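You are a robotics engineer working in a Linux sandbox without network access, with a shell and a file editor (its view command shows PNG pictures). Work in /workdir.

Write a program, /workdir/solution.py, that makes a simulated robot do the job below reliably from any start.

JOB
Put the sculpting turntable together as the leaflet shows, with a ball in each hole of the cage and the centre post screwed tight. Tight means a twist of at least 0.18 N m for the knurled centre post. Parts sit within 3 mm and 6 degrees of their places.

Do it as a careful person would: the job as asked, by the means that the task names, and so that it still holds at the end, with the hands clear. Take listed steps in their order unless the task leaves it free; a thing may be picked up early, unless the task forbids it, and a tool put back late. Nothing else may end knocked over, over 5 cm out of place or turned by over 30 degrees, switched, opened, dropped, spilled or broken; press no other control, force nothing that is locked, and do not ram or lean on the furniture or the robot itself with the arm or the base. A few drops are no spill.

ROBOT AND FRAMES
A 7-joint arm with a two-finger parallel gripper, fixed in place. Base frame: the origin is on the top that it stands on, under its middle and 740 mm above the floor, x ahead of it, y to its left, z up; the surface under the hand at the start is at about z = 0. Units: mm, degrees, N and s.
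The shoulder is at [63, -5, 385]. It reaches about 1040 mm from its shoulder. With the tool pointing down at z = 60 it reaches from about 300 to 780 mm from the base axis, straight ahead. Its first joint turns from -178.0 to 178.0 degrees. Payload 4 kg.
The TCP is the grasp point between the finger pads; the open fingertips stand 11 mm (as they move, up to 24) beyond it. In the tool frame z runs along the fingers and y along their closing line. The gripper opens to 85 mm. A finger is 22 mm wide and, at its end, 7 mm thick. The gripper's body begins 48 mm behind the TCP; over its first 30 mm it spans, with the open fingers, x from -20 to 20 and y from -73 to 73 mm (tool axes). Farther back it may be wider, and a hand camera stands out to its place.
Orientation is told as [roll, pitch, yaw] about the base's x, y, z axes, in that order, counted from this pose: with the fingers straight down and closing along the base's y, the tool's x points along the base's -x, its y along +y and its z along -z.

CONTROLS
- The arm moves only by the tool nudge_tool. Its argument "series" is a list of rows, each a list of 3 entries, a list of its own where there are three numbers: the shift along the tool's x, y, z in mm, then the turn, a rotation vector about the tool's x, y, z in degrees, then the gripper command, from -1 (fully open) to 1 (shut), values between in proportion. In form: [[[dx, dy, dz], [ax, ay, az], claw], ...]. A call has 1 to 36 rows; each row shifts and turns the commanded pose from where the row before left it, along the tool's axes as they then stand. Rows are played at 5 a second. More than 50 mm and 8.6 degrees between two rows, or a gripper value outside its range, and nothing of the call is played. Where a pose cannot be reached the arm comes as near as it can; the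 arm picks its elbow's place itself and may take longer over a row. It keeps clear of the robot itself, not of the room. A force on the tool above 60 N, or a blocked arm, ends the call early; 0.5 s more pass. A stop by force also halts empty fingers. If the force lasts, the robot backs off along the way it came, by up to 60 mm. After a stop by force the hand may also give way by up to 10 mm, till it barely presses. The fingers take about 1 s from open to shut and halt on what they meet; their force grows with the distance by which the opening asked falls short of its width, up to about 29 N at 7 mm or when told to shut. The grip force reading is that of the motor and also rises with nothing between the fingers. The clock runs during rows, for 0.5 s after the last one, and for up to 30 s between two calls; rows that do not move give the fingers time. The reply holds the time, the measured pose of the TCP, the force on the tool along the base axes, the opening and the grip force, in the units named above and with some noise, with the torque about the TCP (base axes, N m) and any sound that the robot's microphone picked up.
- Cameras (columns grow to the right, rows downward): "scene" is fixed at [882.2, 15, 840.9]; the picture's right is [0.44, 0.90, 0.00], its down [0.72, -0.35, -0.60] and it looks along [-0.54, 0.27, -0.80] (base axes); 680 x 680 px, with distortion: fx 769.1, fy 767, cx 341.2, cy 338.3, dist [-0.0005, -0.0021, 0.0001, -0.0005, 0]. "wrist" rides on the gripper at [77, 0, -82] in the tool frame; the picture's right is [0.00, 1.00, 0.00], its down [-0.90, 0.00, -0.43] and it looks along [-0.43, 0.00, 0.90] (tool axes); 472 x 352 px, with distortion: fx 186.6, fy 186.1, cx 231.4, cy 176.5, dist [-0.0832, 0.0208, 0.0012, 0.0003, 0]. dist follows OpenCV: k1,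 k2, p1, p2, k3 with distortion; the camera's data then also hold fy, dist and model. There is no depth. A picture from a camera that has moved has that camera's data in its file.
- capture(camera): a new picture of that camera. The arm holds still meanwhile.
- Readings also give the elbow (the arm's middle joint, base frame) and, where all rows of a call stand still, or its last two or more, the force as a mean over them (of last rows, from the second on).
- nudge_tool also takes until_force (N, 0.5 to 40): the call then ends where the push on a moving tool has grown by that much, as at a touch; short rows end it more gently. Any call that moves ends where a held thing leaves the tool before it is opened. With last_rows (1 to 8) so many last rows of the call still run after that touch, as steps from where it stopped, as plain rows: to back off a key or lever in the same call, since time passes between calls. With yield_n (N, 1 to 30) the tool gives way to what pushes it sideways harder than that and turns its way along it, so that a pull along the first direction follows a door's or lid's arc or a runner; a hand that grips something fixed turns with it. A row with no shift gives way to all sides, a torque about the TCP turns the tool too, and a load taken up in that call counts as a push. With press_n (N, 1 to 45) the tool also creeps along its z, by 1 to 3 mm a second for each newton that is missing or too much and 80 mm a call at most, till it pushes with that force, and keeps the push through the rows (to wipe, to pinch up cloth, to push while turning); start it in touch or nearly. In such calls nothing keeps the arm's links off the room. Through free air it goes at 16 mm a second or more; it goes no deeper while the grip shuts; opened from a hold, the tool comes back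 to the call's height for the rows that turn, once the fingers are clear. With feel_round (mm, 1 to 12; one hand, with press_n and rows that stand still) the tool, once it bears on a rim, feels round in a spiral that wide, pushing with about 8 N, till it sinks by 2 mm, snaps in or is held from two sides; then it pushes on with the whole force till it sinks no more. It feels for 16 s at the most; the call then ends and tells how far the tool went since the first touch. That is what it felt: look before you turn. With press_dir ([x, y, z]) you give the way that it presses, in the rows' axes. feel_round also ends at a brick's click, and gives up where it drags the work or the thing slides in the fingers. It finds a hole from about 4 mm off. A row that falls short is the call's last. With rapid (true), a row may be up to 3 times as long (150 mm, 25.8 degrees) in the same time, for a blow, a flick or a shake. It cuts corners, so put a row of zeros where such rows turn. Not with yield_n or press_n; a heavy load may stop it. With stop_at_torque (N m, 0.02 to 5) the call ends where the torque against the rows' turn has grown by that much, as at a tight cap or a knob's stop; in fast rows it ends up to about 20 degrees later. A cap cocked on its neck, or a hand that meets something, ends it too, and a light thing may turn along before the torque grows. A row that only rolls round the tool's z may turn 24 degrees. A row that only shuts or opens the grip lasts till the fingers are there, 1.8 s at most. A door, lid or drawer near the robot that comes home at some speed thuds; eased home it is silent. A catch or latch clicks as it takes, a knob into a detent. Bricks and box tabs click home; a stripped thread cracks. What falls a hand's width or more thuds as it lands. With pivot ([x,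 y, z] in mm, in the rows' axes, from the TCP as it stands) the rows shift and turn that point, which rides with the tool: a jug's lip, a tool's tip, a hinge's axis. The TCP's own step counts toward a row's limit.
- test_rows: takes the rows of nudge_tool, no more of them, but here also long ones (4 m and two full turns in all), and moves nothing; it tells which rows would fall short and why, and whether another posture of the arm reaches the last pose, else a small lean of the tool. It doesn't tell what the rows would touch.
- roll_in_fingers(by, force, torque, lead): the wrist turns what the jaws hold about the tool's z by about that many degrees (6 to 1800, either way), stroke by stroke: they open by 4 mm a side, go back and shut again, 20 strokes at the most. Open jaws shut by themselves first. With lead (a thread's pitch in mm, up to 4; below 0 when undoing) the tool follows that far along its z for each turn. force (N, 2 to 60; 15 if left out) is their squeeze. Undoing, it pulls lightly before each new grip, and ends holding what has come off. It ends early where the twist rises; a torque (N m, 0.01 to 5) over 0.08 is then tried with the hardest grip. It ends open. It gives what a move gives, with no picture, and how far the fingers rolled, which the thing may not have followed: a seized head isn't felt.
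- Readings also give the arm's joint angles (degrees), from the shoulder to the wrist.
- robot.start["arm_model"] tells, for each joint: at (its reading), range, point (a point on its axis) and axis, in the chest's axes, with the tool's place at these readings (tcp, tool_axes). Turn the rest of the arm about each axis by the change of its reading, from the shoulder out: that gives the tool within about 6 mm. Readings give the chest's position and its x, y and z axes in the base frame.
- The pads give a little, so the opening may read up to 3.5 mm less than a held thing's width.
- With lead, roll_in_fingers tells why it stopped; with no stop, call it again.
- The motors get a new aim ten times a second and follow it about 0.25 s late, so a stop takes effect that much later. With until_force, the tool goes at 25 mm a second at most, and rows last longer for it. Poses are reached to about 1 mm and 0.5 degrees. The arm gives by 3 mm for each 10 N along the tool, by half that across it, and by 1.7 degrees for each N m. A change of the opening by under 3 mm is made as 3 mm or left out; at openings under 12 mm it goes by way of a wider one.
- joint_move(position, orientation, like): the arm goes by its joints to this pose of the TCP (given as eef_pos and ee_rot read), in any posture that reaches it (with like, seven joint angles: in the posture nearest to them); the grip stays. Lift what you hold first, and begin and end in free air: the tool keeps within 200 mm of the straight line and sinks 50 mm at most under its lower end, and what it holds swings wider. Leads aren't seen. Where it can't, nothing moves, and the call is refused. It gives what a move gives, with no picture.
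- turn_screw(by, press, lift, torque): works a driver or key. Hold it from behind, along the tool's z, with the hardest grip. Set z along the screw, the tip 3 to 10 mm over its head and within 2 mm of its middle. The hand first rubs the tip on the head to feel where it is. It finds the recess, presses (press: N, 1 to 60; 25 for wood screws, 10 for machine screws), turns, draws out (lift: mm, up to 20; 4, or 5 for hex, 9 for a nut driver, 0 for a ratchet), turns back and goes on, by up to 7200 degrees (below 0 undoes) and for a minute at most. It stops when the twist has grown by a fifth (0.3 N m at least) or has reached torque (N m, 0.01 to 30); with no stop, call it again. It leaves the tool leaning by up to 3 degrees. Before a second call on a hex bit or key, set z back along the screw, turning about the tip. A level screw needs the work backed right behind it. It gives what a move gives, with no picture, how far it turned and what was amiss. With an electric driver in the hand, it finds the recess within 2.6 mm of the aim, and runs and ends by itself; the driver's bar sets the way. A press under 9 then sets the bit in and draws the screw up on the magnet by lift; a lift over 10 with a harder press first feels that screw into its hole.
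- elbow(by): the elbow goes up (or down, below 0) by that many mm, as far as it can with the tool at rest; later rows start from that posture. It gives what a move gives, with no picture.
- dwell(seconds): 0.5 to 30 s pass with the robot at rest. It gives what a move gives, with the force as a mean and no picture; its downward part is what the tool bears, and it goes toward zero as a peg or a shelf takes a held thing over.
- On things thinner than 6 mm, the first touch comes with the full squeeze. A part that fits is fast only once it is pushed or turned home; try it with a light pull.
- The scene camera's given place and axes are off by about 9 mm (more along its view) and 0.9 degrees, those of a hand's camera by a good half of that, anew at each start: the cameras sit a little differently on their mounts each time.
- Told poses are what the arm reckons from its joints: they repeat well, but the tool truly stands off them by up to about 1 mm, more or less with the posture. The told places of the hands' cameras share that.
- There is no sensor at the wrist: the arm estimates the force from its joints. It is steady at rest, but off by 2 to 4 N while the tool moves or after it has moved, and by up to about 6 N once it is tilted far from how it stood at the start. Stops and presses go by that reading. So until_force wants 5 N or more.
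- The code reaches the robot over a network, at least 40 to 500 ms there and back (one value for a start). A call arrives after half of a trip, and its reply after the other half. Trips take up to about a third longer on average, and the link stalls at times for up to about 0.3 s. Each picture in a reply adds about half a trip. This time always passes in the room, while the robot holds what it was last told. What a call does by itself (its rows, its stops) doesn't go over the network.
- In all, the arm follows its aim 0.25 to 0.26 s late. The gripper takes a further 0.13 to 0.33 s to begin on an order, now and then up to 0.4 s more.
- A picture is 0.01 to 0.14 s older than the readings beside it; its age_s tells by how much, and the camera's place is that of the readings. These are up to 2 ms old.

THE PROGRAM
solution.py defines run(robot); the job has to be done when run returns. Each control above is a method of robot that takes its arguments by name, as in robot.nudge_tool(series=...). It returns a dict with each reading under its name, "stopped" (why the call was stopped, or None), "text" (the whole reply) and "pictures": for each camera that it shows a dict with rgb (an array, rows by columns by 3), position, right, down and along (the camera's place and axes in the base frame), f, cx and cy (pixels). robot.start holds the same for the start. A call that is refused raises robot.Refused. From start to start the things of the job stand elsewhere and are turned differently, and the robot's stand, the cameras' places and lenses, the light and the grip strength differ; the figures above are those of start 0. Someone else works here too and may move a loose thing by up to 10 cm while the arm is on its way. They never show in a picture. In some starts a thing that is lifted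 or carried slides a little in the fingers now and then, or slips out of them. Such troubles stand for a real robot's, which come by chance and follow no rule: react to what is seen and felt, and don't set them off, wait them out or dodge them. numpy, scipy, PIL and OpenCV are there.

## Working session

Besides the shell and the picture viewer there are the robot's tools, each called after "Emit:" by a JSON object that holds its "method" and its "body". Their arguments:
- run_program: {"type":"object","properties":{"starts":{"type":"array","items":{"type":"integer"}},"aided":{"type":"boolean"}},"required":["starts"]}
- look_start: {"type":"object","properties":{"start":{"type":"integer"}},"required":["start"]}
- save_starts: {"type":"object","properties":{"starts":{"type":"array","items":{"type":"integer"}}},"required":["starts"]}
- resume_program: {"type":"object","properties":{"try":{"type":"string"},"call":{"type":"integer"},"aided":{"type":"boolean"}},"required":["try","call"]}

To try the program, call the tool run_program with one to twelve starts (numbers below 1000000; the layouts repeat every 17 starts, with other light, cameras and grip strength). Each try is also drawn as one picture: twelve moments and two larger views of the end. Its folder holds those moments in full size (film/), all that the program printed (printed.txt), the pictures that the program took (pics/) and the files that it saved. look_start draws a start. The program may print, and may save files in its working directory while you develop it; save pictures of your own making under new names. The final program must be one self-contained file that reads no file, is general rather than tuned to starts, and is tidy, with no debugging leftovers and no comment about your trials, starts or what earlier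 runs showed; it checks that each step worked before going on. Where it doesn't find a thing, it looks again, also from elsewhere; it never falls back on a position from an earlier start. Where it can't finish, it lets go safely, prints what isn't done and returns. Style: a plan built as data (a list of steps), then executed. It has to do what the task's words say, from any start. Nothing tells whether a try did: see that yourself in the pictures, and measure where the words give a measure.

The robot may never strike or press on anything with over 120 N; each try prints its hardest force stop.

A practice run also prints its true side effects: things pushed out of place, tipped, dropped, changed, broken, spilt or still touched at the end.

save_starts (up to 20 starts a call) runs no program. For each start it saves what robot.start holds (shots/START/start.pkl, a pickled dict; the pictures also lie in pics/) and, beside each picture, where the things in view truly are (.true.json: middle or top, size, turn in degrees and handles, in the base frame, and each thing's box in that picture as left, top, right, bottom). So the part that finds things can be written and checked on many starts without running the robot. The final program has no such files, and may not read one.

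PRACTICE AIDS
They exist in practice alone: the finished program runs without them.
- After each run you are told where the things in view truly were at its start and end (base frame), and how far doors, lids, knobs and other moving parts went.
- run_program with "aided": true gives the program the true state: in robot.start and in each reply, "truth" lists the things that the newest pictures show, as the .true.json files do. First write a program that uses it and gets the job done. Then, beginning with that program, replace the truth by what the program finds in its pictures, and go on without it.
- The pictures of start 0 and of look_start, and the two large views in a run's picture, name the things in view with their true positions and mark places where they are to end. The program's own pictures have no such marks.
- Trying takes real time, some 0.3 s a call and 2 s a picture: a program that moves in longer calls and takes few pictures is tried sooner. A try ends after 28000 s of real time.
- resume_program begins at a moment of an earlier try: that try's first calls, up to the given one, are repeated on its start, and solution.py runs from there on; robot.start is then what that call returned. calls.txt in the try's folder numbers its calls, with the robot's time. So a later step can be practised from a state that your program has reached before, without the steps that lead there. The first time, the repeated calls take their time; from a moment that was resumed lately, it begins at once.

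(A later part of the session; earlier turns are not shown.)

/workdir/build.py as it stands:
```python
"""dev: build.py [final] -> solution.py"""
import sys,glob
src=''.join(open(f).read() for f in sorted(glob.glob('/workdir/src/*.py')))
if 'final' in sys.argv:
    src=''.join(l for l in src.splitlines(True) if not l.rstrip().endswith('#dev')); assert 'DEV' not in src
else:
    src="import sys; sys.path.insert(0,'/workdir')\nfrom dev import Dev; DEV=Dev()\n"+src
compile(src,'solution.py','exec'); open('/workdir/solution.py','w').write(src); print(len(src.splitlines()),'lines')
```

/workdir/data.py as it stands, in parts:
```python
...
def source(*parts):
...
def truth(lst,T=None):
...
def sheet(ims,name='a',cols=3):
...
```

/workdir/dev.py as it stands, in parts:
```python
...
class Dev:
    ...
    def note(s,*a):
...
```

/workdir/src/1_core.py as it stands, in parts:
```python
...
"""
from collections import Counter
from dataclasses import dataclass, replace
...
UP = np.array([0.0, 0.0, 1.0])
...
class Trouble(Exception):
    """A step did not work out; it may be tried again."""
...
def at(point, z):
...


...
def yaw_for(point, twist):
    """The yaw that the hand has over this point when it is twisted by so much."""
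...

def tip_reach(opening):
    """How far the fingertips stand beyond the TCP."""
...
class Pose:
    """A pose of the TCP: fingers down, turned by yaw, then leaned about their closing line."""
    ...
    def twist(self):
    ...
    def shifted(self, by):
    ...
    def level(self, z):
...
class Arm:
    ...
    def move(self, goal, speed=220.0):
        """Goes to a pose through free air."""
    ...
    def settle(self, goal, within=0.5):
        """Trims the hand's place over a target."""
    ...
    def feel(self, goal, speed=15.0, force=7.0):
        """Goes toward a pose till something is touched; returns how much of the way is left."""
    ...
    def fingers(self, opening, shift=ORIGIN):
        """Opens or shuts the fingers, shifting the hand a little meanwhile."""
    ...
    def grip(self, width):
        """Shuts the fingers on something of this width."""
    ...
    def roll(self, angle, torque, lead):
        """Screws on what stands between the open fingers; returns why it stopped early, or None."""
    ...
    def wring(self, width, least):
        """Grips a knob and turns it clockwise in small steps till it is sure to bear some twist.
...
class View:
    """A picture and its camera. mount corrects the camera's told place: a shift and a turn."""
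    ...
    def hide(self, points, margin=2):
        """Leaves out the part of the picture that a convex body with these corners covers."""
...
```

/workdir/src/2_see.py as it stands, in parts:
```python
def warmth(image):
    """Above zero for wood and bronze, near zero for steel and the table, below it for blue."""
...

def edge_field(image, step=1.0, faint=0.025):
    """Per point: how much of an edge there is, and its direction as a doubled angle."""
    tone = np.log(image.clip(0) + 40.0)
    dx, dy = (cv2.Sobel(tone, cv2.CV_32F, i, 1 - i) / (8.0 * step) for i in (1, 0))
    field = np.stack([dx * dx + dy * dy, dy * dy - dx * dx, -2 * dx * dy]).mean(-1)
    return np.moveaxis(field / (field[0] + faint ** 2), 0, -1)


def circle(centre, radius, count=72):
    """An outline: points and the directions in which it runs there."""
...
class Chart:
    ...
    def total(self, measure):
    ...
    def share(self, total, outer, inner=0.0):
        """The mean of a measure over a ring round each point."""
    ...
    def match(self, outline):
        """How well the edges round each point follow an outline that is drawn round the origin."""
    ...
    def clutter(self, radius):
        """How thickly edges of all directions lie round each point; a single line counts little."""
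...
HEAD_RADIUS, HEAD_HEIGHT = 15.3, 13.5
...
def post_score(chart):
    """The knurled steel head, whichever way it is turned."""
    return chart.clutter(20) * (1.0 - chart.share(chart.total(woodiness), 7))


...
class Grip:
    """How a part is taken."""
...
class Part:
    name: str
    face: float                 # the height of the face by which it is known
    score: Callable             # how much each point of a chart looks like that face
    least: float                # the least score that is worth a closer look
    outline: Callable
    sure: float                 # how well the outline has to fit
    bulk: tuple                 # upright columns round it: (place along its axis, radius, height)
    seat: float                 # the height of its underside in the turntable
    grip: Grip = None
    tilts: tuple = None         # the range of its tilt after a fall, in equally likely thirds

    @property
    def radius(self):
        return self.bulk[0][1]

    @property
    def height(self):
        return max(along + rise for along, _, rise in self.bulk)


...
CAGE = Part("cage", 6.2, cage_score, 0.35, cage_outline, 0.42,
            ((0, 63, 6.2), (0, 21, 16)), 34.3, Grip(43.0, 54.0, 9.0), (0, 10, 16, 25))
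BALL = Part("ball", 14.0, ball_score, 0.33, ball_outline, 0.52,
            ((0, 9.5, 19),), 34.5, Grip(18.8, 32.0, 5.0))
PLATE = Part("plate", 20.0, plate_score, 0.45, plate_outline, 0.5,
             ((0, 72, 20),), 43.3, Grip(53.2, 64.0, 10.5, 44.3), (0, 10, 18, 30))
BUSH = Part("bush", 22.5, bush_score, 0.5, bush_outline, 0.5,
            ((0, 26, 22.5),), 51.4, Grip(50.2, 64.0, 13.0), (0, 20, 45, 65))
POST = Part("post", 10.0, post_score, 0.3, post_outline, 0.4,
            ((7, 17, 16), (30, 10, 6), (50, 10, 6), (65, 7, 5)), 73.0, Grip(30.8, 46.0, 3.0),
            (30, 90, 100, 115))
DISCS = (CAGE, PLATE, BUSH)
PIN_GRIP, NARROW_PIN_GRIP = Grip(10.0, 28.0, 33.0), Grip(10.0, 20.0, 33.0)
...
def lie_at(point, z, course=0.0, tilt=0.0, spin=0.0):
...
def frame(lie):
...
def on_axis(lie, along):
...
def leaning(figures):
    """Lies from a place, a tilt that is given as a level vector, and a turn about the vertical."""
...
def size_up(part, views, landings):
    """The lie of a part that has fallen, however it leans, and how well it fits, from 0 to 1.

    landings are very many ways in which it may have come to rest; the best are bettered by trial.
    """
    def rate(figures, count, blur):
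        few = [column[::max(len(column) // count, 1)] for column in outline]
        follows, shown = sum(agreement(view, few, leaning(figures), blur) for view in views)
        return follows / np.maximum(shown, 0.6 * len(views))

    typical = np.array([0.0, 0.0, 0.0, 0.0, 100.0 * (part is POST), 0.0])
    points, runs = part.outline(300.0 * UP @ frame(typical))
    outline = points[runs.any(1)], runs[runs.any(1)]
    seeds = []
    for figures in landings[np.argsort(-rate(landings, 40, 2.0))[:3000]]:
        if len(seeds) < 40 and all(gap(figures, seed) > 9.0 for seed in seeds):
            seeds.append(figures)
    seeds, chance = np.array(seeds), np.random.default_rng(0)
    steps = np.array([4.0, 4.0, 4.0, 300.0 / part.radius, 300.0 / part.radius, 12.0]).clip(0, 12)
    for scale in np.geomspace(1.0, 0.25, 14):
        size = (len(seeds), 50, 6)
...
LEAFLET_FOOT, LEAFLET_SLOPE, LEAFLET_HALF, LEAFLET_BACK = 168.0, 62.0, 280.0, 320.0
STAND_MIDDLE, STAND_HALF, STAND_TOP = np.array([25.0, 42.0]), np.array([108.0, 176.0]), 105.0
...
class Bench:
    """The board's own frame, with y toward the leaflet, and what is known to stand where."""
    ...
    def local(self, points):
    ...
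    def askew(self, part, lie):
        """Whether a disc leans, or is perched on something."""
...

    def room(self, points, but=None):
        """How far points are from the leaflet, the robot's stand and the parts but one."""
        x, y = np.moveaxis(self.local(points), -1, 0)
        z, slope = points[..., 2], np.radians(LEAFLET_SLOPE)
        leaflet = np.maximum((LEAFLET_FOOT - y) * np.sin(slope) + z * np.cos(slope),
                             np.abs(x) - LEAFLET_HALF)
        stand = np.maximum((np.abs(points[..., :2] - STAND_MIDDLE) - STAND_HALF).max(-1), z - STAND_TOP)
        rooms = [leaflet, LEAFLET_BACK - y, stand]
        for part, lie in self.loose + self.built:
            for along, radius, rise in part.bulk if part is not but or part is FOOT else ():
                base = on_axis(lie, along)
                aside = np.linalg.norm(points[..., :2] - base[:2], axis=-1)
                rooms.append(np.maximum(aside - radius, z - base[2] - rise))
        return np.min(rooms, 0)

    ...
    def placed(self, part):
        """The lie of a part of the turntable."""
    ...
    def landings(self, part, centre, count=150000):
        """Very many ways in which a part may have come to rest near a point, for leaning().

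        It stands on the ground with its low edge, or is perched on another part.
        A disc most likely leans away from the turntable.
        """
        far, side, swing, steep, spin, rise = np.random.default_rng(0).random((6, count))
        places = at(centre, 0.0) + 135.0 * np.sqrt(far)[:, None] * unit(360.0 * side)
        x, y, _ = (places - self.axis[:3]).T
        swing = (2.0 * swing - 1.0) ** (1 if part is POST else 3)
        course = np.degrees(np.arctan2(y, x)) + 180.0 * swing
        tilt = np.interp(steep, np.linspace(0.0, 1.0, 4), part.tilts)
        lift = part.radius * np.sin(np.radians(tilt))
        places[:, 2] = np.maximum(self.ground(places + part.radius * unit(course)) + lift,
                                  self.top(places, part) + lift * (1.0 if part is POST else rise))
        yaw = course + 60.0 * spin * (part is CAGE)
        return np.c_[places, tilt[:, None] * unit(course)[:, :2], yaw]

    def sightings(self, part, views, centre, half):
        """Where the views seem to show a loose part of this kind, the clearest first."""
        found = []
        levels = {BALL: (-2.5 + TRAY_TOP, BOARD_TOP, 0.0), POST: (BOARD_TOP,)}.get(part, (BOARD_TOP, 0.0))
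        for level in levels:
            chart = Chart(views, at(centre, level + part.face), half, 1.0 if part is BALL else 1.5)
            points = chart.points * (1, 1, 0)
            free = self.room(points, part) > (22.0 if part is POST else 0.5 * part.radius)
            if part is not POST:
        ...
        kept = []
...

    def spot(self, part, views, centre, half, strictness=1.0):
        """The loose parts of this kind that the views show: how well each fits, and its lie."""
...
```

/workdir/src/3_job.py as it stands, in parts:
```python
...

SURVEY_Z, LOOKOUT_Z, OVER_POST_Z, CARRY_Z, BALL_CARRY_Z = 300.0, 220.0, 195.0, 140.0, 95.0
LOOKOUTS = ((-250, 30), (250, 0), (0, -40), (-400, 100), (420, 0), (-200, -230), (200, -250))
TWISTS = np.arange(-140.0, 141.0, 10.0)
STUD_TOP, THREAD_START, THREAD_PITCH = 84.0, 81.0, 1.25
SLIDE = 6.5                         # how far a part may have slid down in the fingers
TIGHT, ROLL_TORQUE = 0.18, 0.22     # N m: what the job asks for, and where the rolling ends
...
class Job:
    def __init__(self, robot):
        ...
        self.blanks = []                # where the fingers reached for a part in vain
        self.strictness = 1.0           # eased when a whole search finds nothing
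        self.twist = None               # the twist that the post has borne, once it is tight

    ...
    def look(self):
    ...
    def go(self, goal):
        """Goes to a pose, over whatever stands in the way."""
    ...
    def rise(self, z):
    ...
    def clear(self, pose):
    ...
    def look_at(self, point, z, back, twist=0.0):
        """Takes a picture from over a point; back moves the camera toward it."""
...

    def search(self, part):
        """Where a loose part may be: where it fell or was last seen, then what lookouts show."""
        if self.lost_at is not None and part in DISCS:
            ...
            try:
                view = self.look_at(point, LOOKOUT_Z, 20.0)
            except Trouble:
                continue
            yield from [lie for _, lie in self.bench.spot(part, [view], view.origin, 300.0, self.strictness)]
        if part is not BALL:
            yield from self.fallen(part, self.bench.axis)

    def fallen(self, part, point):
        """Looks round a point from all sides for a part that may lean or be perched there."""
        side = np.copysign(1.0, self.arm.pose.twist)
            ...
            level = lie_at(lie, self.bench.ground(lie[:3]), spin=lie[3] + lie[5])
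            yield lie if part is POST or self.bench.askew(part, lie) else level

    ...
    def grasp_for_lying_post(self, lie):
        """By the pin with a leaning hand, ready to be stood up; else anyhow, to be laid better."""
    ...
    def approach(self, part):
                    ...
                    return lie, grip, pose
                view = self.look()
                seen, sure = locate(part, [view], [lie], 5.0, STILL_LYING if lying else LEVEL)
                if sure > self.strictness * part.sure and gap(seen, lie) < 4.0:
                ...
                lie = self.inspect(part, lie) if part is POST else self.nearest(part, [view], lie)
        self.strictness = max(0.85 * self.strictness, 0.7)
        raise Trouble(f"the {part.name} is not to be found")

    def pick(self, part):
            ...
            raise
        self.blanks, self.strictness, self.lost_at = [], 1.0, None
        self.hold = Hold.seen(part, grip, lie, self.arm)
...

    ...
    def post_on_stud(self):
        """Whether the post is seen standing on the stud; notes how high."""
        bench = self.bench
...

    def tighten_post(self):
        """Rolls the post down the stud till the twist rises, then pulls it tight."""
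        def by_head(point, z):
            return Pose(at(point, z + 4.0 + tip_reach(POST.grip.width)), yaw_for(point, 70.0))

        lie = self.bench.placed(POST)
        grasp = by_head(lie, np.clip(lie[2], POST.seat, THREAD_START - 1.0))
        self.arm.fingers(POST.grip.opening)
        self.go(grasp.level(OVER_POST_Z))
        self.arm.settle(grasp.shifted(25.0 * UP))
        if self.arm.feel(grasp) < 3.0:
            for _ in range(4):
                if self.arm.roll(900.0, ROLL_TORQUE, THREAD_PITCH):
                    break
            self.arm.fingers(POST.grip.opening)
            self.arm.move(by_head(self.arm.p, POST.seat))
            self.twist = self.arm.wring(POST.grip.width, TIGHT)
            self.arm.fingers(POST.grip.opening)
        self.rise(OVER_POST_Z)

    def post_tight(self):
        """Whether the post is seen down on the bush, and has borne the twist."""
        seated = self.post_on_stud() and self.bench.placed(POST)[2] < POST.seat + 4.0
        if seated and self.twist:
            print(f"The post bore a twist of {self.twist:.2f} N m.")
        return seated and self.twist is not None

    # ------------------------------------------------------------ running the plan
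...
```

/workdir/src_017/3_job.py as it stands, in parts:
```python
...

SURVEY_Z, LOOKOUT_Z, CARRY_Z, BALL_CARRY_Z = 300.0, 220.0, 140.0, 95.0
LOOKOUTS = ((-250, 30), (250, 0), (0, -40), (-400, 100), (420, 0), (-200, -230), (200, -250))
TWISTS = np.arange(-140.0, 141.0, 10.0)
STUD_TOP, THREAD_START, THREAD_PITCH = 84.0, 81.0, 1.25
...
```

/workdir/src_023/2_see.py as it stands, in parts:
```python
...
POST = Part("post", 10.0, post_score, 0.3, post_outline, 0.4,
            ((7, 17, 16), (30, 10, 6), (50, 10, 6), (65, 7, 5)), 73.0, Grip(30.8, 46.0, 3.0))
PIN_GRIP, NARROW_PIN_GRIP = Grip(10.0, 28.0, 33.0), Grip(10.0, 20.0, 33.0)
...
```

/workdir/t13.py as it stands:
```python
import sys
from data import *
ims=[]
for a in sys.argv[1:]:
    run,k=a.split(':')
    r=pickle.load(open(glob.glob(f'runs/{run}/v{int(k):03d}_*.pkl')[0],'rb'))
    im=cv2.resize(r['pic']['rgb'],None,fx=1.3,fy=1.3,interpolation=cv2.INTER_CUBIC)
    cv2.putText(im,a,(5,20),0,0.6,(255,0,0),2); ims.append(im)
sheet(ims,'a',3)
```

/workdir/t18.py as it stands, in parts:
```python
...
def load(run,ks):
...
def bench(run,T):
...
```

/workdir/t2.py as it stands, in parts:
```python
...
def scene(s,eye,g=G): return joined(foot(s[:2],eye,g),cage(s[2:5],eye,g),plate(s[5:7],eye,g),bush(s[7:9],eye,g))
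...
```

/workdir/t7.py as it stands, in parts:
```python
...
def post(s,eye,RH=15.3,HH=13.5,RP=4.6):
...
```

```bash
cd /workdir; grep -n '^view\|^==\|!!\|FORCED' runs/025_start59/moves.txt | awk '/FORCED/{c++} c>=2' | head -40 | tr '\n' ';' | cut -c1-1200; python3 t13.py 025_start59:60 025_start59:62 025_start59:68 025_start59:61 025_start59:63 025_start59:64
```

```text
503:FORCED DROP [30.8, 'near', 60];505:!! the part slipped out of the fingers;506:== centre post onto the stud recover;508:== centre post onto the stud post_on_stud;511:view 58 look;515:view 59 look;519:view 60 look;523:view 61 look;526:== centre post onto the stud start_post;528:view 62 look;530:view 63 look;535:view 64 look;539:view 65 look;542:view 66 look;544:view 67 look;546:view 68 look;555:view 69 look;559:view 70 look;567:view 71 look;569:view 72 look;571:view 73 look;578:view 74 look;582:view 75 look;586:view 76 look;588:view 77 look;590:view 78 look;592:view 79 look;599:!! the post is not to be found;600:== centre post onto the stud post_on_stud;602:view 80 look;606:view 81 look;610:view 82 look;614:view 83 look;617:== centre post onto the stud start_post;619:view 84 look;621:view 85 look;626:view 86 look;630:view 87 look;633:view 88 look;635:view 89 look;
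```

View /workdir/pics/a.png

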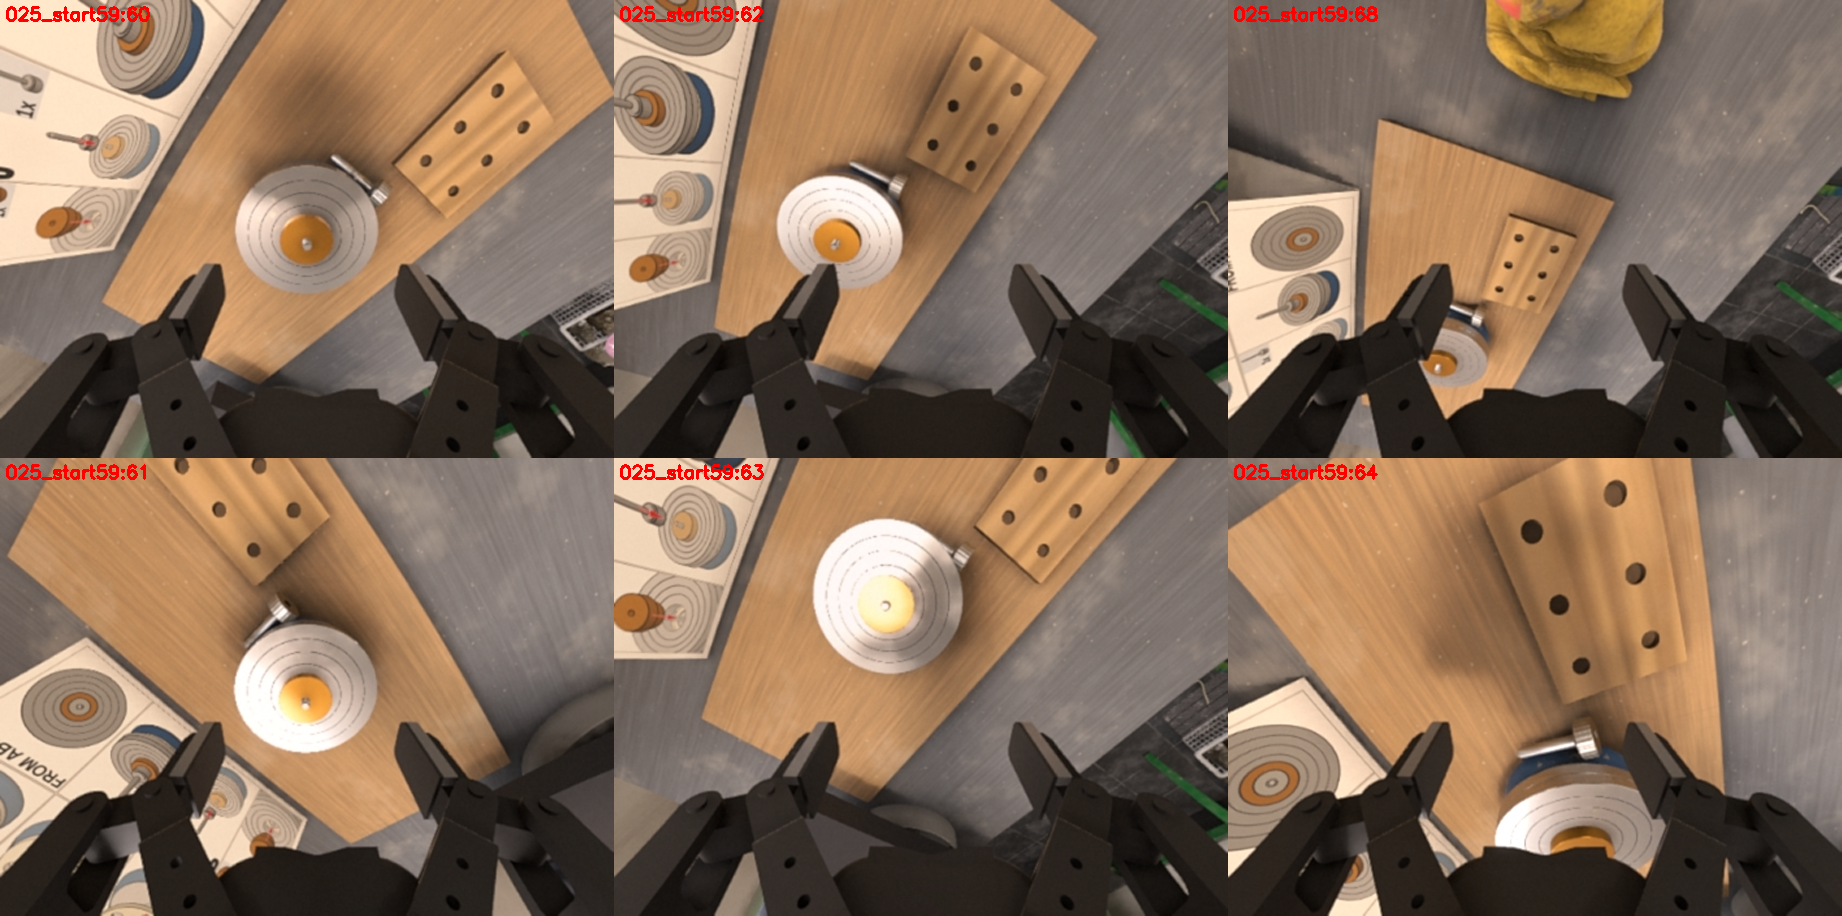

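```bash
cd /workdir; cat data.py; ls shots | head -30 | tr '\n' ' '; python3 - <<'E'
from data import *
ims=[]
for k in range(17):
    f=glob.glob(f'shots/{k}/pics/*scene.png')
    if f: ims.append(cv2.resize(cv2.imread(f[0])[...,::-1],(330,330),interpolation=cv2.INTER_AREA))
sheet(ims,'a',6)
import json
for k in (0,3,7):
    T=json.load(open(glob.glob(f'shots/{k}/pics/*scene*.true.json')[0]))
    T=T if isinstance(T,list) else list(T.values())[0]
    print([(t['name'],t.get('centre')) for t in T if 'ball' not in t['name']])
E
```

```text
"""dev: offline data access"""
import pickle,glob,json,numpy as np,cv2,os
from PIL import Image
def source(*parts):
    ns={}
    exec('from dev import DEV\n'+''.join(open(f).read() for f in sorted(glob.glob('/workdir/src/*.py')) if not parts or os.path.basename(f)[0] in parts),ns)
    return ns
def truth(lst,T=None):
    T={} if T is None else T; balls=[]
    for t in lst or []:
        n=t['name'].split()[-1]
        if n=='ball': balls.append(t['centre'])
        else: T[n]=t
    if len(balls)>=len(T.get('balls',[])): T['balls']=balls
    return T
def recs(run): return {os.path.basename(f)[5:-4]:pickle.load(open(f,'rb')) for f in sorted(glob.glob(f'/workdir/runs/{run}/v*.pkl'))}
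RUNS=[f'011_start{k}' for k in (1,4,5,6,7,10,11,12,13,16)]
def sheet(ims,name='a',cols=3):
    ims=[np.clip(np.dstack([i]*3) if i.ndim==2 else i,0,255).astype(np.uint8) for i in ims]
    h=max(i.shape[0] for i in ims); w=max(i.shape[1] for i in ims)
    rows=(len(ims)+cols-1)//cols; M=np.zeros((h*rows,w*cols,3),np.uint8)
    for j,i in enumerate(ims): M[(j//cols)*h:(j//cols)*h+i.shape[0],(j%cols)*w:(j%cols)*w+i.shape[1]]=i
    Image.fromarray(M).save(f'/workdir/pics/{name}.png')
def start(i): return pickle.load(open(f'/workdir/shots/{i}/start.pkl','rb'))
def start_truth(i):
    T={}
    for c in ('wrist','scene'): truth(json.load(open(f'/workdir/shots/{i}/pics/000_{c}.true.json'))['things'],T)
    return T
0 1 10 11 12 13 14 15 16 2 3 4 5 6 7 8 9 Traceback (most recent call last):
  File "<stdin>", line 11, in <module>
TypeError: 'float' object is not iterable
```

View /workdir/pics/a.png

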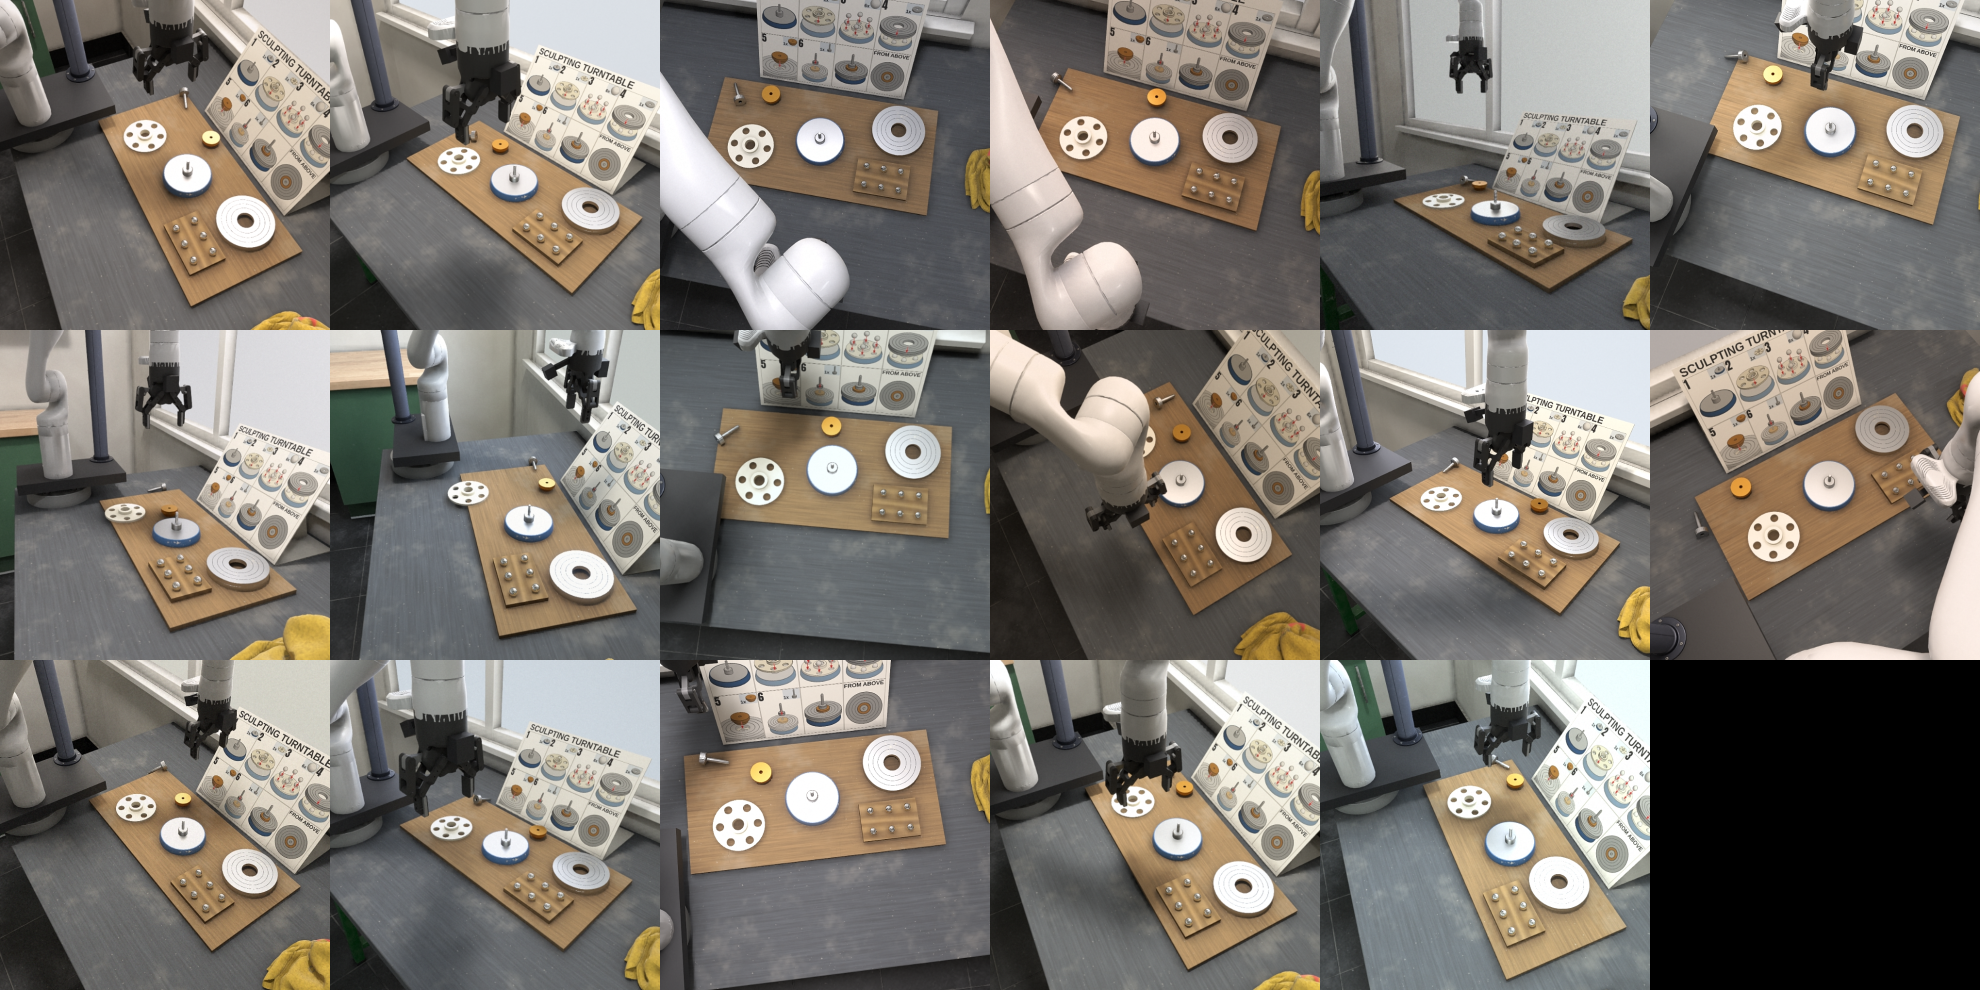

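```bash
cd /workdir; cp -r src src_025; python3 - <<'E'
import re
p='src/2_see.py'; s=open(p).read()
s=s.replace('''def edge_field(''','''def greyness(image):
    return np.clip((0.32 - warmth(image)) / 0.12, 0, 1)


def edge_field(''',1)
s=s.replace("return chart.clutter(20) * (1.0 - chart.share(chart.total(woodiness), 7))","return chart.clutter(20) * chart.share(chart.total(greyness), 7)")
s=s.replace('''    def sightings(self, part, views, centre, half):''','''    def unbuilt(self, view):
        """A view with the plate left out, if that is in place: its rings look much like the post."""
        view = copy.copy(view)
        view.clear = view.clear.copy()
        for part, lie in self.built:
            if part is PLATE:
                view.hide(np.vstack([circle(on_axis(lie, z), PLATE.radius)[0] for z in (0, PLATE.face)]), 1)
        return view

    def sightings(self, part, views, centre, half):''')
s=s.replace("free = self.room(points, part) > (22.0 if part is POST else 0.5 * part.radius)","free = self.room(points, part) > 0.5 * part.radius")
s=s.replace('''        found = []
        for point in self.sightings(''','''        found, views = [], list(map(self.unbuilt, views))
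        for point in self.sightings(''')
open(p,'w').write(s)
p='src/1_core.py'; s=open(p).read()
s=s.replace("from collections import","import copy\nfrom collections import")
open(p,'w').write(s)
E
cat > t22.py <<'E'
# post search offline: old source against new
import sys,re,time
from data import *
def src(d):
    ns={}; exec('from dev import DEV\n'+''.join(open(f'/workdir/{d}/{f}').read() for f in ('1_core.py','2_see.py')),ns); ns['DEV'].quiet=True; return ns
NS=[src('src_025'),src('src')]
def rec(run,k): return pickle.load(open(f'/workdir/runs/{run}/v{k:03d}_look.pkl','rb'))
def cases(run):
    step='';z=0;T={};op=0
    for l in open(f'runs/{run}/moves.txt'):
        if l.startswith('=='): step=l.split()[-1]
        m=re.match(r'  [\d.]+ (\[.*?\])',l)
        if m: z=eval(m[1])[2]
        if l.startswith('view'):
            k=int(l.split()[1]); r=rec(run,k); t=truth(r['truth']); T.update(t)
            if k>8 and 'post' in t and step in('survey','stand_post','start_post','post_on_stud') and t['post']['centre'][2]<75 and z>185 and k<100:
                yield k,r,dict(T)
def work(run):
    out=[]; B0=[None,None]
    for k,r,T in cases(run):
        row=[run,k]
        for j,ns in enumerate(NS):
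            if B0[j] is None:
                mount=rec(run,12)['mount']; foot=np.array(truth(rec(run,6)['truth'])['foot']['centre'],float)
                B0[j]=ns['Bench']([ns['View'](q['pic'],mount,q['hand']) for q in [rec(run,i) for i in range(1,5)]],ns['lie_at'](foot,12))
            B=B0[j]; B.built=B.built[:1]; B.loose=[]
            for n in ('CAGE','PLATE','BUSH'):
                P=ns[n]
                if P.name in T:
                    c=np.array(T[P.name]['centre'],float); l=ns['lie_at'](c,c[2]-P.height/2)
                    (B.built if ns['gap'](c,B.axis)<12 else B.loose).append((P,l))
            if k<12: B.loose+=[(ns['BALL'],ns['lie_at'](c,c[2]-9.5)) for c in T.get('balls',[])]
            v=ns['View'](r['pic'],r['mount'] if k>11 else rec(run,12)['mount'],r['hand']); c=np.array(T['post']['centre'],float)
            f=B.spot(ns['POST'],[v],v.origin,300.,0.7)
            row.append([(round(s,2),bool(np.linalg.norm(ns['on_axis'](l,35)-c)<12),B.local(l[:3]).round().astype(int).tolist()) for s,l in f])
        row.append(B.local(c).round().astype(int).tolist()); out.append(row)
    return out
if __name__=='__main__':
    from multiprocessing import Pool
    runs=sorted(os.path.basename(d) for p in sys.argv[1:] for d in glob.glob(f'runs/{p}*'))
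    R=sum(Pool(2).map(work,runs,1),[]); pickle.dump(R,open('t22.pkl','wb'))
    for j in (2,3):
        print(len(R),'true>=.4',sum(any(t and s>=.4 for s,t,_ in r[j]) for r in R),'true>=.28',sum(any(t for s,t,_ in r[j]) for r in R),'false>=.4',sum(sum((not t) and s>=.4 for s,t,_ in r[j]) for r in R),'false>=.28',sum(sum((not t) for s,t,_ in r[j]) for r in R))
    for r in R:
        a,b=[any(t and s>=.4 for s,t,_ in r[j]) for j in (2,3)]
        if a!=b: print(r)
E
time python3 t22.py 025 019 017 | cut -c1-220
```

```text
208 true>=.4 93 true>=.28 94 false>=.4 61 false>=.28 84
208 true>=.4 105 true>=.28 106 false>=.4 72 false>=.28 103
['025_start57', 79, [(0.56, False, [111, -37]), (0.56, False, [112, -37])], [(0.66, True, [89, -44]), (0.48, False, [126, -100])], [91, -44]]
['025_start57', 80, [(0.45, False, [122, -98]), (0.41, False, [107, -15])], [(0.6, True, [90, -44]), (0.44, False, [123, -99])], [91, -44]]
['025_start58', 60, [(0.45, False, [100, -53])], [(0.51, True, [83, -45])], [113, -66]]
['025_start59', 62, [], [(0.66, True, [75, -43])], [78, -7]]
['025_start59', 66, [], [(0.65, True, [63, -41])], [78, -7]]
['025_start59', 83, [], [(0.54, True, [75, -42])], [78, -7]]
['025_start59', 84, [], [(0.61, True, [71, -40])], [78, -7]]
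['025_start59', 88, [], [(0.66, True, [79, -42])], [78, -7]]
['025_start59', 97, [], [(0.46, True, [88, -43])], [78, -7]]
['025_start59', 98, [], [(0.56, True, [75, -41])], [78, -7]]
['025_start60', 60, [(0.51, False, [105, -132])], [(0.58, True, [73, -131])], [73, -97]]
['025_start60', 61, [(0.53, False, [111, -29]), (0.47, False, [78, -140])], [(0.55, True, [74, -129])], [73, -97]]
['025_start60', 70, [(0.54, False, [110, -33])], [(0.46, True, [82, -28])], [109, -52]]
['025_start60', 71, [(0.6, False, [99, -30]), (0.54, True, [97, -25])], [(0.57, False, [133, -28]), (0.5, False, [116, -36])], [109, -52]]
real	5m47.098s
user	10m16.250s
sys	0m7.506s
```

```bash
cd /workdir; python3 - <<'E'
import pickle,numpy as np
from collections import Counter
R=pickle.load(open('t22.pkl','rb'))
C=Counter()
for r in R:
    for s,t,p in r[3]:
        if not t and s>=.4: C[tuple((np.round(np.array(p)/40)*40).astype(int).tolist())]+=1
print(C.most_common())
for r in R:
    if not any(t and s>=.4 for s,t,_ in r[3]) and r[1]>11 and r[0]!='025_start59': print(r[0][1:3],r[0][9:],r[1],r[3],r[4],end=' | ')
E
```

```text
[((200, 160), 21), ((80, -40), 6), ((-320, 120), 5), ((-240, 80), 3), ((-560, 200), 3), ((120, -40), 3), ((120, -120), 3), ((160, -120), 2), ((-120, -160), 2), ((-200, 160), 2), ((120, -80), 2), ((-240, -160), 2), ((40, -40), 1), ((400, -120), 1), ((-280, 120), 1), ((-240, 160), 1), ((160, -80), 1), ((-320, 160), 1), ((200, 120), 1), ((-80, 0), 1), ((-160, -400), 1), ((-520, 200), 1), ((80, 0), 1), ((0, 120), 1), ((80, -120), 1), ((-280, 280), 1), ((-320, 40), 1), ((-120, 0), 1), ((200, -40), 1), ((240, 160), 1)]
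17 6 57 [(0.45, False, [171, -110])] [148, -128] | 17 6 58 [(0.6, False, [162, -102]), (0.4, False, [212, 143])] [148, -128] | 19 33 58 [(0.59, False, [179, -79])] [180, -79] | 19 41 51 [] [177, -77] | 25 57 57 [(0.3, True, [-91, -1])] [-69, 28] | 25 57 63 [(0.44, False, [-566, 217]), (0.28, False, [-627, 113])] [-69, 28] | 25 57 66 [(0.45, False, [-78, -2]), (0.43, False, [-158, -412])] [-69, 28] | 25 58 61 [(0.49, False, [119, -42])] [113, -66] | 25 58 62 [(0.48, False, [90, -52])] [113, -66] | 25 60 45 [(0.58, False, [-14, 138])] [16, 112] | 25 60 64 [(0.53, False, [73, -138])] [73, -97] | 25 60 71 [(0.57, False, [133, -28]), (0.5, False, [116, -36])] [109, -52] | 25 60 78 [(0.44, False, [102, -132])] [115, -137] | 25 60 79 [(0.47, False, [126, -118])] [115, -137] | 25 60 80 [(0.35, False, [121, -153])] [115, -137] | 25 60 82 [(0.41, False, [130, -124]), (0.4, False, [212, 140])] [115, -137] | 25 62 42 [(0.66, False, [-333, 59]), (0.45, False, [-561, 198])] [-333, 55] | 25 62 52 [(0.5, False, [-120, 14])] [-137, 30] | 25 62 59 [(0.43, False, [191, -37])] [204, -66] | 25 62 60 [] [204, -66] | 25 62 62 [] [204, -66] | 
```

```bash
cd /workdir; cat > t23.py <<'E'
import sys,re
from data import *
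for d in sorted(sum([glob.glob(f'runs/{p}*') for p in sys.argv[1:]],[])):
    if not os.path.exists(d+'/moves.txt'): continue
    want=None; step=''; p=None; foot=None; forced=False
    for l in open(d+'/moves.txt'):
        if l.startswith('=='): step=l.split()[-1]
        m=re.match(r'  [\d.]+ (\[.*?\])',l)
        if m: p=np.array(eval(m[1]))
        if l.startswith('FORCED'): forced=True
        if l.startswith('!! the part slipped') and step in('start_post','stand_post'): want=(step,p,forced); forced=False
        if l.startswith('view'):
            T=truth(pickle.load(open(glob.glob(f'{d}/v{int(l.split()[1]):03d}_*.pkl')[0],'rb'))['truth'])
            if 'foot' in T: foot=np.array(T['foot']['centre'][:2])
            if want and 'post' in T:
                c=np.array(T['post']['centre']); print(d[5:],want[0],'forced' if want[2] else 'NATURAL','hand r',round(np.linalg.norm(want[1][:2]-foot)),'z',round(want[1][2]),'-> r',round(np.linalg.norm(c[:2]-foot)),'z',c[2],'tilt',T['post']['tilt'],'moved',round(np.linalg.norm(c[:2]-want[1][:2]))); want=None
E
python3 t23.py 01[5-9] 02
```

```text
015_start9 stand_post NATURAL hand r 130 z 140 -> r 168 z 23.0 tilt 100 moved 56
017_start2 stand_post NATURAL hand r 206 z 140 -> r 226 z 23.0 tilt 100 moved 60
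017_start6 stand_post NATURAL hand r 352 z 140 -> r 376 z 11.0 tilt 100 moved 86
017_start6 start_post NATURAL hand r 197 z 140 -> r 195 z 29.0 tilt 113 moved 58
019_start30 stand_post NATURAL hand r 262 z 141 -> r 263 z 23.0 tilt 100 moved 1
019_start33 stand_post NATURAL hand r 233 z 139 -> r 318 z 17.0 tilt 113 moved 127
019_start33 start_post NATURAL hand r 195 z 140 -> r 197 z 59.0 tilt 0 moved 2
019_start40 stand_post NATURAL hand r 247 z 140 -> r 181 z 23.0 tilt 100 moved 65
019_start40 start_post NATURAL hand r 194 z 73 -> r 209 z 47.0 tilt 0 moved 133
019_start41 start_post NATURAL hand r 194 z 140 -> r 193 z 59.0 tilt 0 moved 2
023_start51 stand_post forced hand r 85 z 141 -> r 114 z 23.0 tilt 100 moved 31
025_start57 stand_post forced hand r 173 z 140 -> r 161 z 23.0 tilt 100 moved 13
025_start57 stand_post forced hand r 118 z 140 -> r 76 z 23.0 tilt 100 moved 48
025_start57 start_post forced hand r 109 z 140 -> r 99 z 47.0 tilt 0 moved 10
025_start57 start_post forced hand r 71 z 139 -> r 162 z 47.0 tilt 0 moved 124
025_start58 stand_post forced hand r 133 z 139 -> r 104 z 23.0 tilt 100 moved 33
025_start58 start_post forced hand r 69 z 140 -> r 130 z 29.0 tilt 88 moved 62
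025_start58 start_post forced hand r 45 z 140 -> r 163 z 47.0 tilt 0 moved 150
025_start59 stand_post forced hand r 94 z 140 -> r 115 z 23.0 tilt 100 moved 29
025_start59 start_post forced hand r 117 z 140 -> r 75 z 23.0 tilt 100 moved 51
025_start60 stand_post forced hand r 43 z 140 -> r 112 z 23.0 tilt 100 moved 69
025_start60 stand_post NATURAL hand r 170 z 63 -> r 170 z 23.0 tilt 100 moved 1
025_start60 start_post forced hand r 23 z 140 -> r 121 z 23.0 tilt 100 moved 99
025_start60 start_post forced hand r 70 z 140 -> r 119 z 29.0 tilt 87 moved 50
025_start60 start_post NATURAL hand r 183 z 140 -> r 178 z 26.0 tilt 119 moved 81
025_start61 stand_post forced hand r 92 z 140 -> r 78 z 23.0 tilt 100 moved 16
025_start61 start_post forced hand r 7 z 122 -> r 158 z 47.0 tilt 0 moved 161
025_start61 start_post forced hand r 110 z 141 -> r 109 z 47.0 tilt 0 moved 4
025_start62 stand_post NATURAL hand r 340 z 140 -> r 339 z 35.0 tilt 0 moved 25
025_start62 start_post forced hand r 68 z 140 -> r 141 z 23.0 tilt 100 moved 77
025_start62 start_post forced hand r 187 z 139 -> r 213 z 35.0 tilt 100 moved 33
025_start62 start_post forced hand r 45 z 140 -> r 164 z 47.0 tilt 0 moved 140
```

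```bash
cd /workdir; python3 - <<'E'
import glob,os,re
from collections import Counter
C=Counter(); n=0; S=set()
for d in sorted(glob.glob('runs/0*_start*')):
    if not os.path.exists(d+'/moves.txt') or d[5:8]<'015': continue
    n+=1; forced=False; step=''
    for l in open(d+'/moves.txt'):
        if l.startswith('==') and 'recover' not in l: step=l.split()[1]
        if l.startswith('FORCED'): forced=True
        if l.startswith('!! the part slipped'):
            if not forced: C[step]+=1; S.add((d[5:],step))
            forced=False
print(n,C); print(sorted(s for s in S if s[1]!='centre'))
E
cat runs/025_start51/printed.txt | uniq -c | tail -12
```

```text
54 Counter({'centre': 13, 'cage': 4, 'plate': 3, 'bush': 1})
[('015_start3', 'cage'), ('019_start33', 'bush'), ('019_start37', 'cage'), ('023_start52', 'plate'), ('024_start52', 'cage'), ('024_start52', 'plate'), ('024_start56', 'plate')]
      1 bush into the plate: the bush is not to be found
      1 bush into the plate: the bush lay askew and has been laid flat
      1 bush into the plate: the bush is not to be found
      1 bush into the plate: the bush lay askew and has been laid flat
      1 bush into the plate: the bush is not to be found
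      2 bush into the plate: the bush lay askew and has been laid flat
      1 bush into the plate: the bush is not to be found
      1 bush into the plate: the fingers met something on their way to the bush
      1 bush into the plate: the bush is not to be found
      1 bush into the plate: the bush lay askew and has been laid flat
      1 bush into the plate: the fingers met something on their way to the bush
      1 Not done: bush into the plate; centre post stood on its head; centre post onto the stud; centre post screwed tight
```

```bash
cd /workdir; python3 - <<'E'
def sub(p,pairs):
    s=open(p).read()
    for a,b in pairs:
        assert s.count(a)==1,(s.count(a),a)
        s=s.replace(a,b)
    open(p,'w').write(s)

sub('src/2_see.py',[
('''    def room(self, points, but=None):
        """How far points are from the leaflet, the robot's stand and the parts but one."""
        x, y = np.moveaxis(self.local(points), -1, 0)
        z, slope = points[..., 2], np.radians(LEAFLET_SLOPE)
        leaflet = np.maximum((LEAFLET_FOOT - y) * np.sin(slope) + z * np.cos(slope),
                             np.abs(x) - LEAFLET_HALF)
        stand = np.maximum((np.abs(points[..., :2] - STAND_MIDDLE) - STAND_HALF).max(-1), z - STAND_TOP)
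        rooms = [leaflet, LEAFLET_BACK - y, stand]
        for part, lie in self.loose + self.built:
''','''    def open_space(self, points):
        """How far points are from the leaflet, the wall behind it and the robot's stand."""
        x, y = np.moveaxis(self.local(points), -1, 0)
        z, slope = points[..., 2], np.radians(LEAFLET_SLOPE)
        leaflet = np.maximum((LEAFLET_FOOT - y) * np.sin(slope) + z * np.cos(slope),
                             np.abs(x) - LEAFLET_HALF)
        beside_stand = (np.abs(points[..., :2] - STAND_MIDDLE) - STAND_HALF).max(-1)
        return np.min([leaflet, LEAFLET_BACK - y, np.maximum(beside_stand, z - STAND_TOP)], 0)

    def room(self, points, but=None):
        """How far points are from the furniture and from the parts but one."""
        rooms, z = [self.open_space(points)], points[..., 2]
        for part, lie in self.loose + self.built:
'''),
("free = self.room(points, part) > 0.5 * part.radius","free = (self.room(points, part) > 0.5 * part.radius) & (self.open_space(points) > 22.0)"),
('''    typical = np.array([0.0, 0.0, 0.0, 0.0, 100.0 * (part is POST), 0.0])
    points, runs = part.outline(300.0 * UP @ frame(typical))
''','''    points, runs = part.outline(300.0 * UP)
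'''),
('"""The lie of a part that has fallen,','"""The lie of a disc that has fallen,'),
('''        """Very many ways in which a part may have come to rest near a point, for leaning().

        It stands on the ground with its low edge, or is perched on another part.
        A disc most likely leans away from the turntable.
''','''        """Very many ways in which a disc may have come to rest near a point, for leaning().

        It stands on the ground with its low edge, or is perched on another part,
        and most likely leans away from the turntable.
'''),
('''        swing = (2.0 * swing - 1.0) ** (1 if part is POST else 3)
        course = np.degrees(np.arctan2(y, x)) + 180.0 * swing
''','''        course = np.degrees(np.arctan2(y, x)) + 180.0 * (2.0 * swing - 1.0) ** 3
'''),
("lift * (1.0 if part is POST else rise))","lift * rise)"),
('''Grip(30.8, 46.0, 3.0),
            (30, 90, 100, 115))''','''Grip(30.8, 46.0, 3.0))'''),
])

sub('src/3_job.py',[
('''        self.strictness = 1.0           # eased when a whole search finds nothing
''','''        self.vain = 0                   # how many whole searches in a row found nothing
'''),
('''    def search(self, part):
''','''    @property
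    def strictness(self):
        return max(0.9 ** self.vain, 0.8)

    def search(self, part):
'''),
('''                view = self.look_at(point, LOOKOUT_Z, 20.0)
            except''','''                view = self.look_at(point, LOOKOUT_Z, 20.0, (0.0, 110.0, -110.0)[self.vain % 3])
            except'''),
('''        if part is not BALL:
            yield from self.fallen(part, self.bench.axis)''','''        if part in DISCS:
            yield from self.fallen(part, self.bench.axis)'''),
('for a part that may lean or be perched there','for a disc that may lean or be perched there'),
("yield lie if part is POST or self.bench.askew(part, lie) else level","yield lie if self.bench.askew(part, lie) else level"),
('''                view = self.look()
                seen, sure''','''                view = self.bench.unbuilt(self.look())
                seen, sure'''),
("        self.strictness = max(0.85 * self.strictness, 0.7)\n","        self.vain += 1\n"),
("self.blanks, self.strictness, self.lost_at = [], 1.0, None","self.blanks, self.vain, self.lost_at = [], 0, None"),
('"""Whether the post is seen standing on the stud; notes how high."""','"""Whether the post is seen standing on the stud."""'),
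('''    def tighten_post(self):
        """Rolls the post down the stud till the twist rises, then pulls it tight."""
        def by_head(point, z):
            return Pose(at(point, z + 4.0 + tip_reach(POST.grip.width)), yaw_for(point, 70.0))

        lie = self.bench.placed(POST)
        grasp = by_head(lie, np.clip(lie[2], POST.seat, THREAD_START - 1.0))
        self.arm.fingers(POST.grip.opening)
        self.go(grasp.level(OVER_POST_Z))
        self.arm.settle(grasp.shifted(25.0 * UP))
        if self.arm.feel(grasp) < 3.0:
            for _ in range(4):
                if self.arm.roll(900.0, ROLL_TORQUE, THREAD_PITCH):
                    break
            self.arm.fingers(POST.grip.opening)
            self.arm.move(by_head(self.arm.p, POST.seat))
            self.twist = self.arm.wring(POST.grip.width, TIGHT)
            self.arm.fingers(POST.grip.opening)
        self.rise(OVER_POST_Z)

    def post_tight(self):
        """Whether the post is seen down on the bush, and has borne the twist."""
        seated = self.post_on_stud() and self.bench.placed(POST)[2] < POST.seat + 4.0
        if seated and self.twist:
            print(f"The post bore a twist of {self.twist:.2f} N m.")
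        return seated and self.twist is not None
''','''    def straddle_post(self):
        """Feels how high the post stands, on its head, and brings the open fingers round the head."""
        over = Pose(at(self.arm.p, OVER_HEAD_Z), yaw_for(self.arm.p, 70.0))
        self.arm.settle(over)
        self.arm.fingers(NARROW_PIN_GRIP.opening)
        head_to_hand = HEAD_HEIGHT + tip_reach(NARROW_PIN_GRIP.opening)
        self.arm.feel(over.level(POST.seat + head_to_hand - 8.0), 10.0)
        height = self.arm.p[2] - head_to_hand
        DEV.note("felt", round(height, 1))  #dev
        self.arm.move(over, 60.0)
        self.arm.fingers(POST.grip.opening)
        if height < POST.seat - SEATED or self.arm.feel(
                over.level(height + 4.0 + tip_reach(POST.grip.width))) > 3.0:
            raise Trouble("the fingers did not find the post's head")
        return height

    def tighten_post(self):
        """Rolls the post down the stud till the twist rises; if it is down, pulls it tight."""
        lie = self.bench.placed(POST)
        over = Pose(at(lie, OVER_HEAD_Z), yaw_for(lie, 70.0))
        self.arm.fingers(POST.grip.opening)
        self.go(over.level(OVER_POST_Z))
        try:
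            self.arm.settle(over)
            if self.straddle_post() > POST.seat + SEATED:
                for _ in range(4):
                    if self.arm.roll(900.0, ROLL_TORQUE, THREAD_PITCH):
                        break
                self.arm.fingers(POST.grip.opening)
                if self.straddle_post() > POST.seat + SEATED:
                    raise Trouble("the post is not down on the bush")
            self.twist = self.arm.wring(POST.grip.width, TIGHT)
        finally:
            self.arm.fingers(POST.grip.opening)
            self.rise(OVER_POST_Z)

    def post_tight(self):
        """Whether the post has borne the twist, and is still seen on the stud."""
        if self.twist is None or not self.post_on_stud():
            return False
        print(f"The post bore a twist of {self.twist:.2f} N m.")
        return True
'''),
("SURVEY_Z, LOOKOUT_Z, OVER_POST_Z, CARRY_Z, BALL_CARRY_Z = 300.0, 220.0, 195.0, 140.0, 95.0\n",
 "SURVEY_Z, LOOKOUT_Z, CARRY_Z, BALL_CARRY_Z = 300.0, 220.0, 140.0, 95.0\nOVER_POST_Z, OVER_HEAD_Z = 195.0, 127.0\n"),
("SLIDE = 6.5 ","SEATED = 2.5                        # how far from its seat the post may be felt to be\nSLIDE = 6.5 "),
])
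E
grep -n "strictness" src/3_job.py
```

```text
227:    def strictness(self):
242:            yield from [lie for _, lie in self.bench.spot(part, [view], view.origin, 300.0, self.strictness)]
251:        if sure > 0.9 * self.strictness * part.sure:
275:        found = self.bench.spot(part, views, lie, 130.0, self.strictness)
339:                if sure > self.strictness * part.sure and gap(seen, lie) < 4.0:
```

```bash
cd /workdir; python3 - <<'E'
def sub(p,pairs):
    s=open(p).read()
    for a,b in pairs:
        assert s.count(a)==1,(s.count(a),a)
        s=s.replace(a,b)
    open(p,'w').write(s)
sub('src/3_job.py',[
('''            if self.straddle_post() > POST.seat + SEATED:
                for _ in range(4):
                    if self.arm.roll(900.0, ROLL_TORQUE, THREAD_PITCH):
                        break
                self.arm.fingers(POST.grip.opening)
                if self.straddle_post() > POST.seat + SEATED:
                    raise Trouble("the post is not down on the bush")
''','''            self.straddle_post()
            for _ in range(4):
                if self.arm.roll(900.0, ROLL_TORQUE, THREAD_PITCH):
                    break
            self.arm.fingers(POST.grip.opening)
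            if self.straddle_post() > POST.seat + SEATED:
                raise Trouble("the post is not down on the bush")
'''),
('''        lie = self.bench.placed(POST)
        over = Pose(at(lie, OVER_HEAD_Z), yaw_for(lie, 70.0))
''','''        if self.twist is not None:
            return
        lie = self.bench.placed(POST)
        over = Pose(at(lie, OVER_HEAD_Z), yaw_for(lie, 70.0))
'''),
])
E
python3 build.py; cat > t24.py <<'E'
import sys
from data import *
ns=source(); globals().update(ns); DEV.quiet=True
import t18
run='025_start59'; V,T=t18.load(run,(60,62,64))
mount=t18.rec(run,12)['mount']; foot=np.array(truth(t18.rec(run,6)['truth'])['foot']['centre'],float)
B=Bench([View(r['pic'],mount,r['hand']) for r in [t18.rec(run,k) for k in range(1,5)]],lie_at(foot,12))
B.built+=[(P,lie_at(foot,P.seat)) for P in (CAGE,PLATE,BUSH)]
V=[View(r['pic'],r['mount'],r['hand']) for r in [t18.rec(run,k) for k in (60,62,64)]]
f=B.spot(POST,V[2:],V[2].origin,200.); print(f,T['post']['centre'],[on_axis(l,35) for s,l in f])
J=Job.__new__(Job); J.bench=B
print(J.grasp_for_lying_post(f[0][1]))
E
python3 t24.py
```

```text
1715 lines
[(0.5823125308898893, array([448.9896135 , 227.0509621 ,  29.30757468,  86.27711397,  94.        ,   0.        ]))] [455.0, 260.0, 23.0] [array([451.25665935, 261.89202545,  26.8660981 ])]Traceback (most recent call last):
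  File "/workdir/t24.py", line 12, in <module>
    print(J.grasp_for_lying_post(f[0][1]))
          ~~~~~~~~~~~~~~~~~~~~~~^^^^^^^^^
  File "<string>", line 1301, in grasp_for_lying_post
Trouble: there is no room to take the post
```

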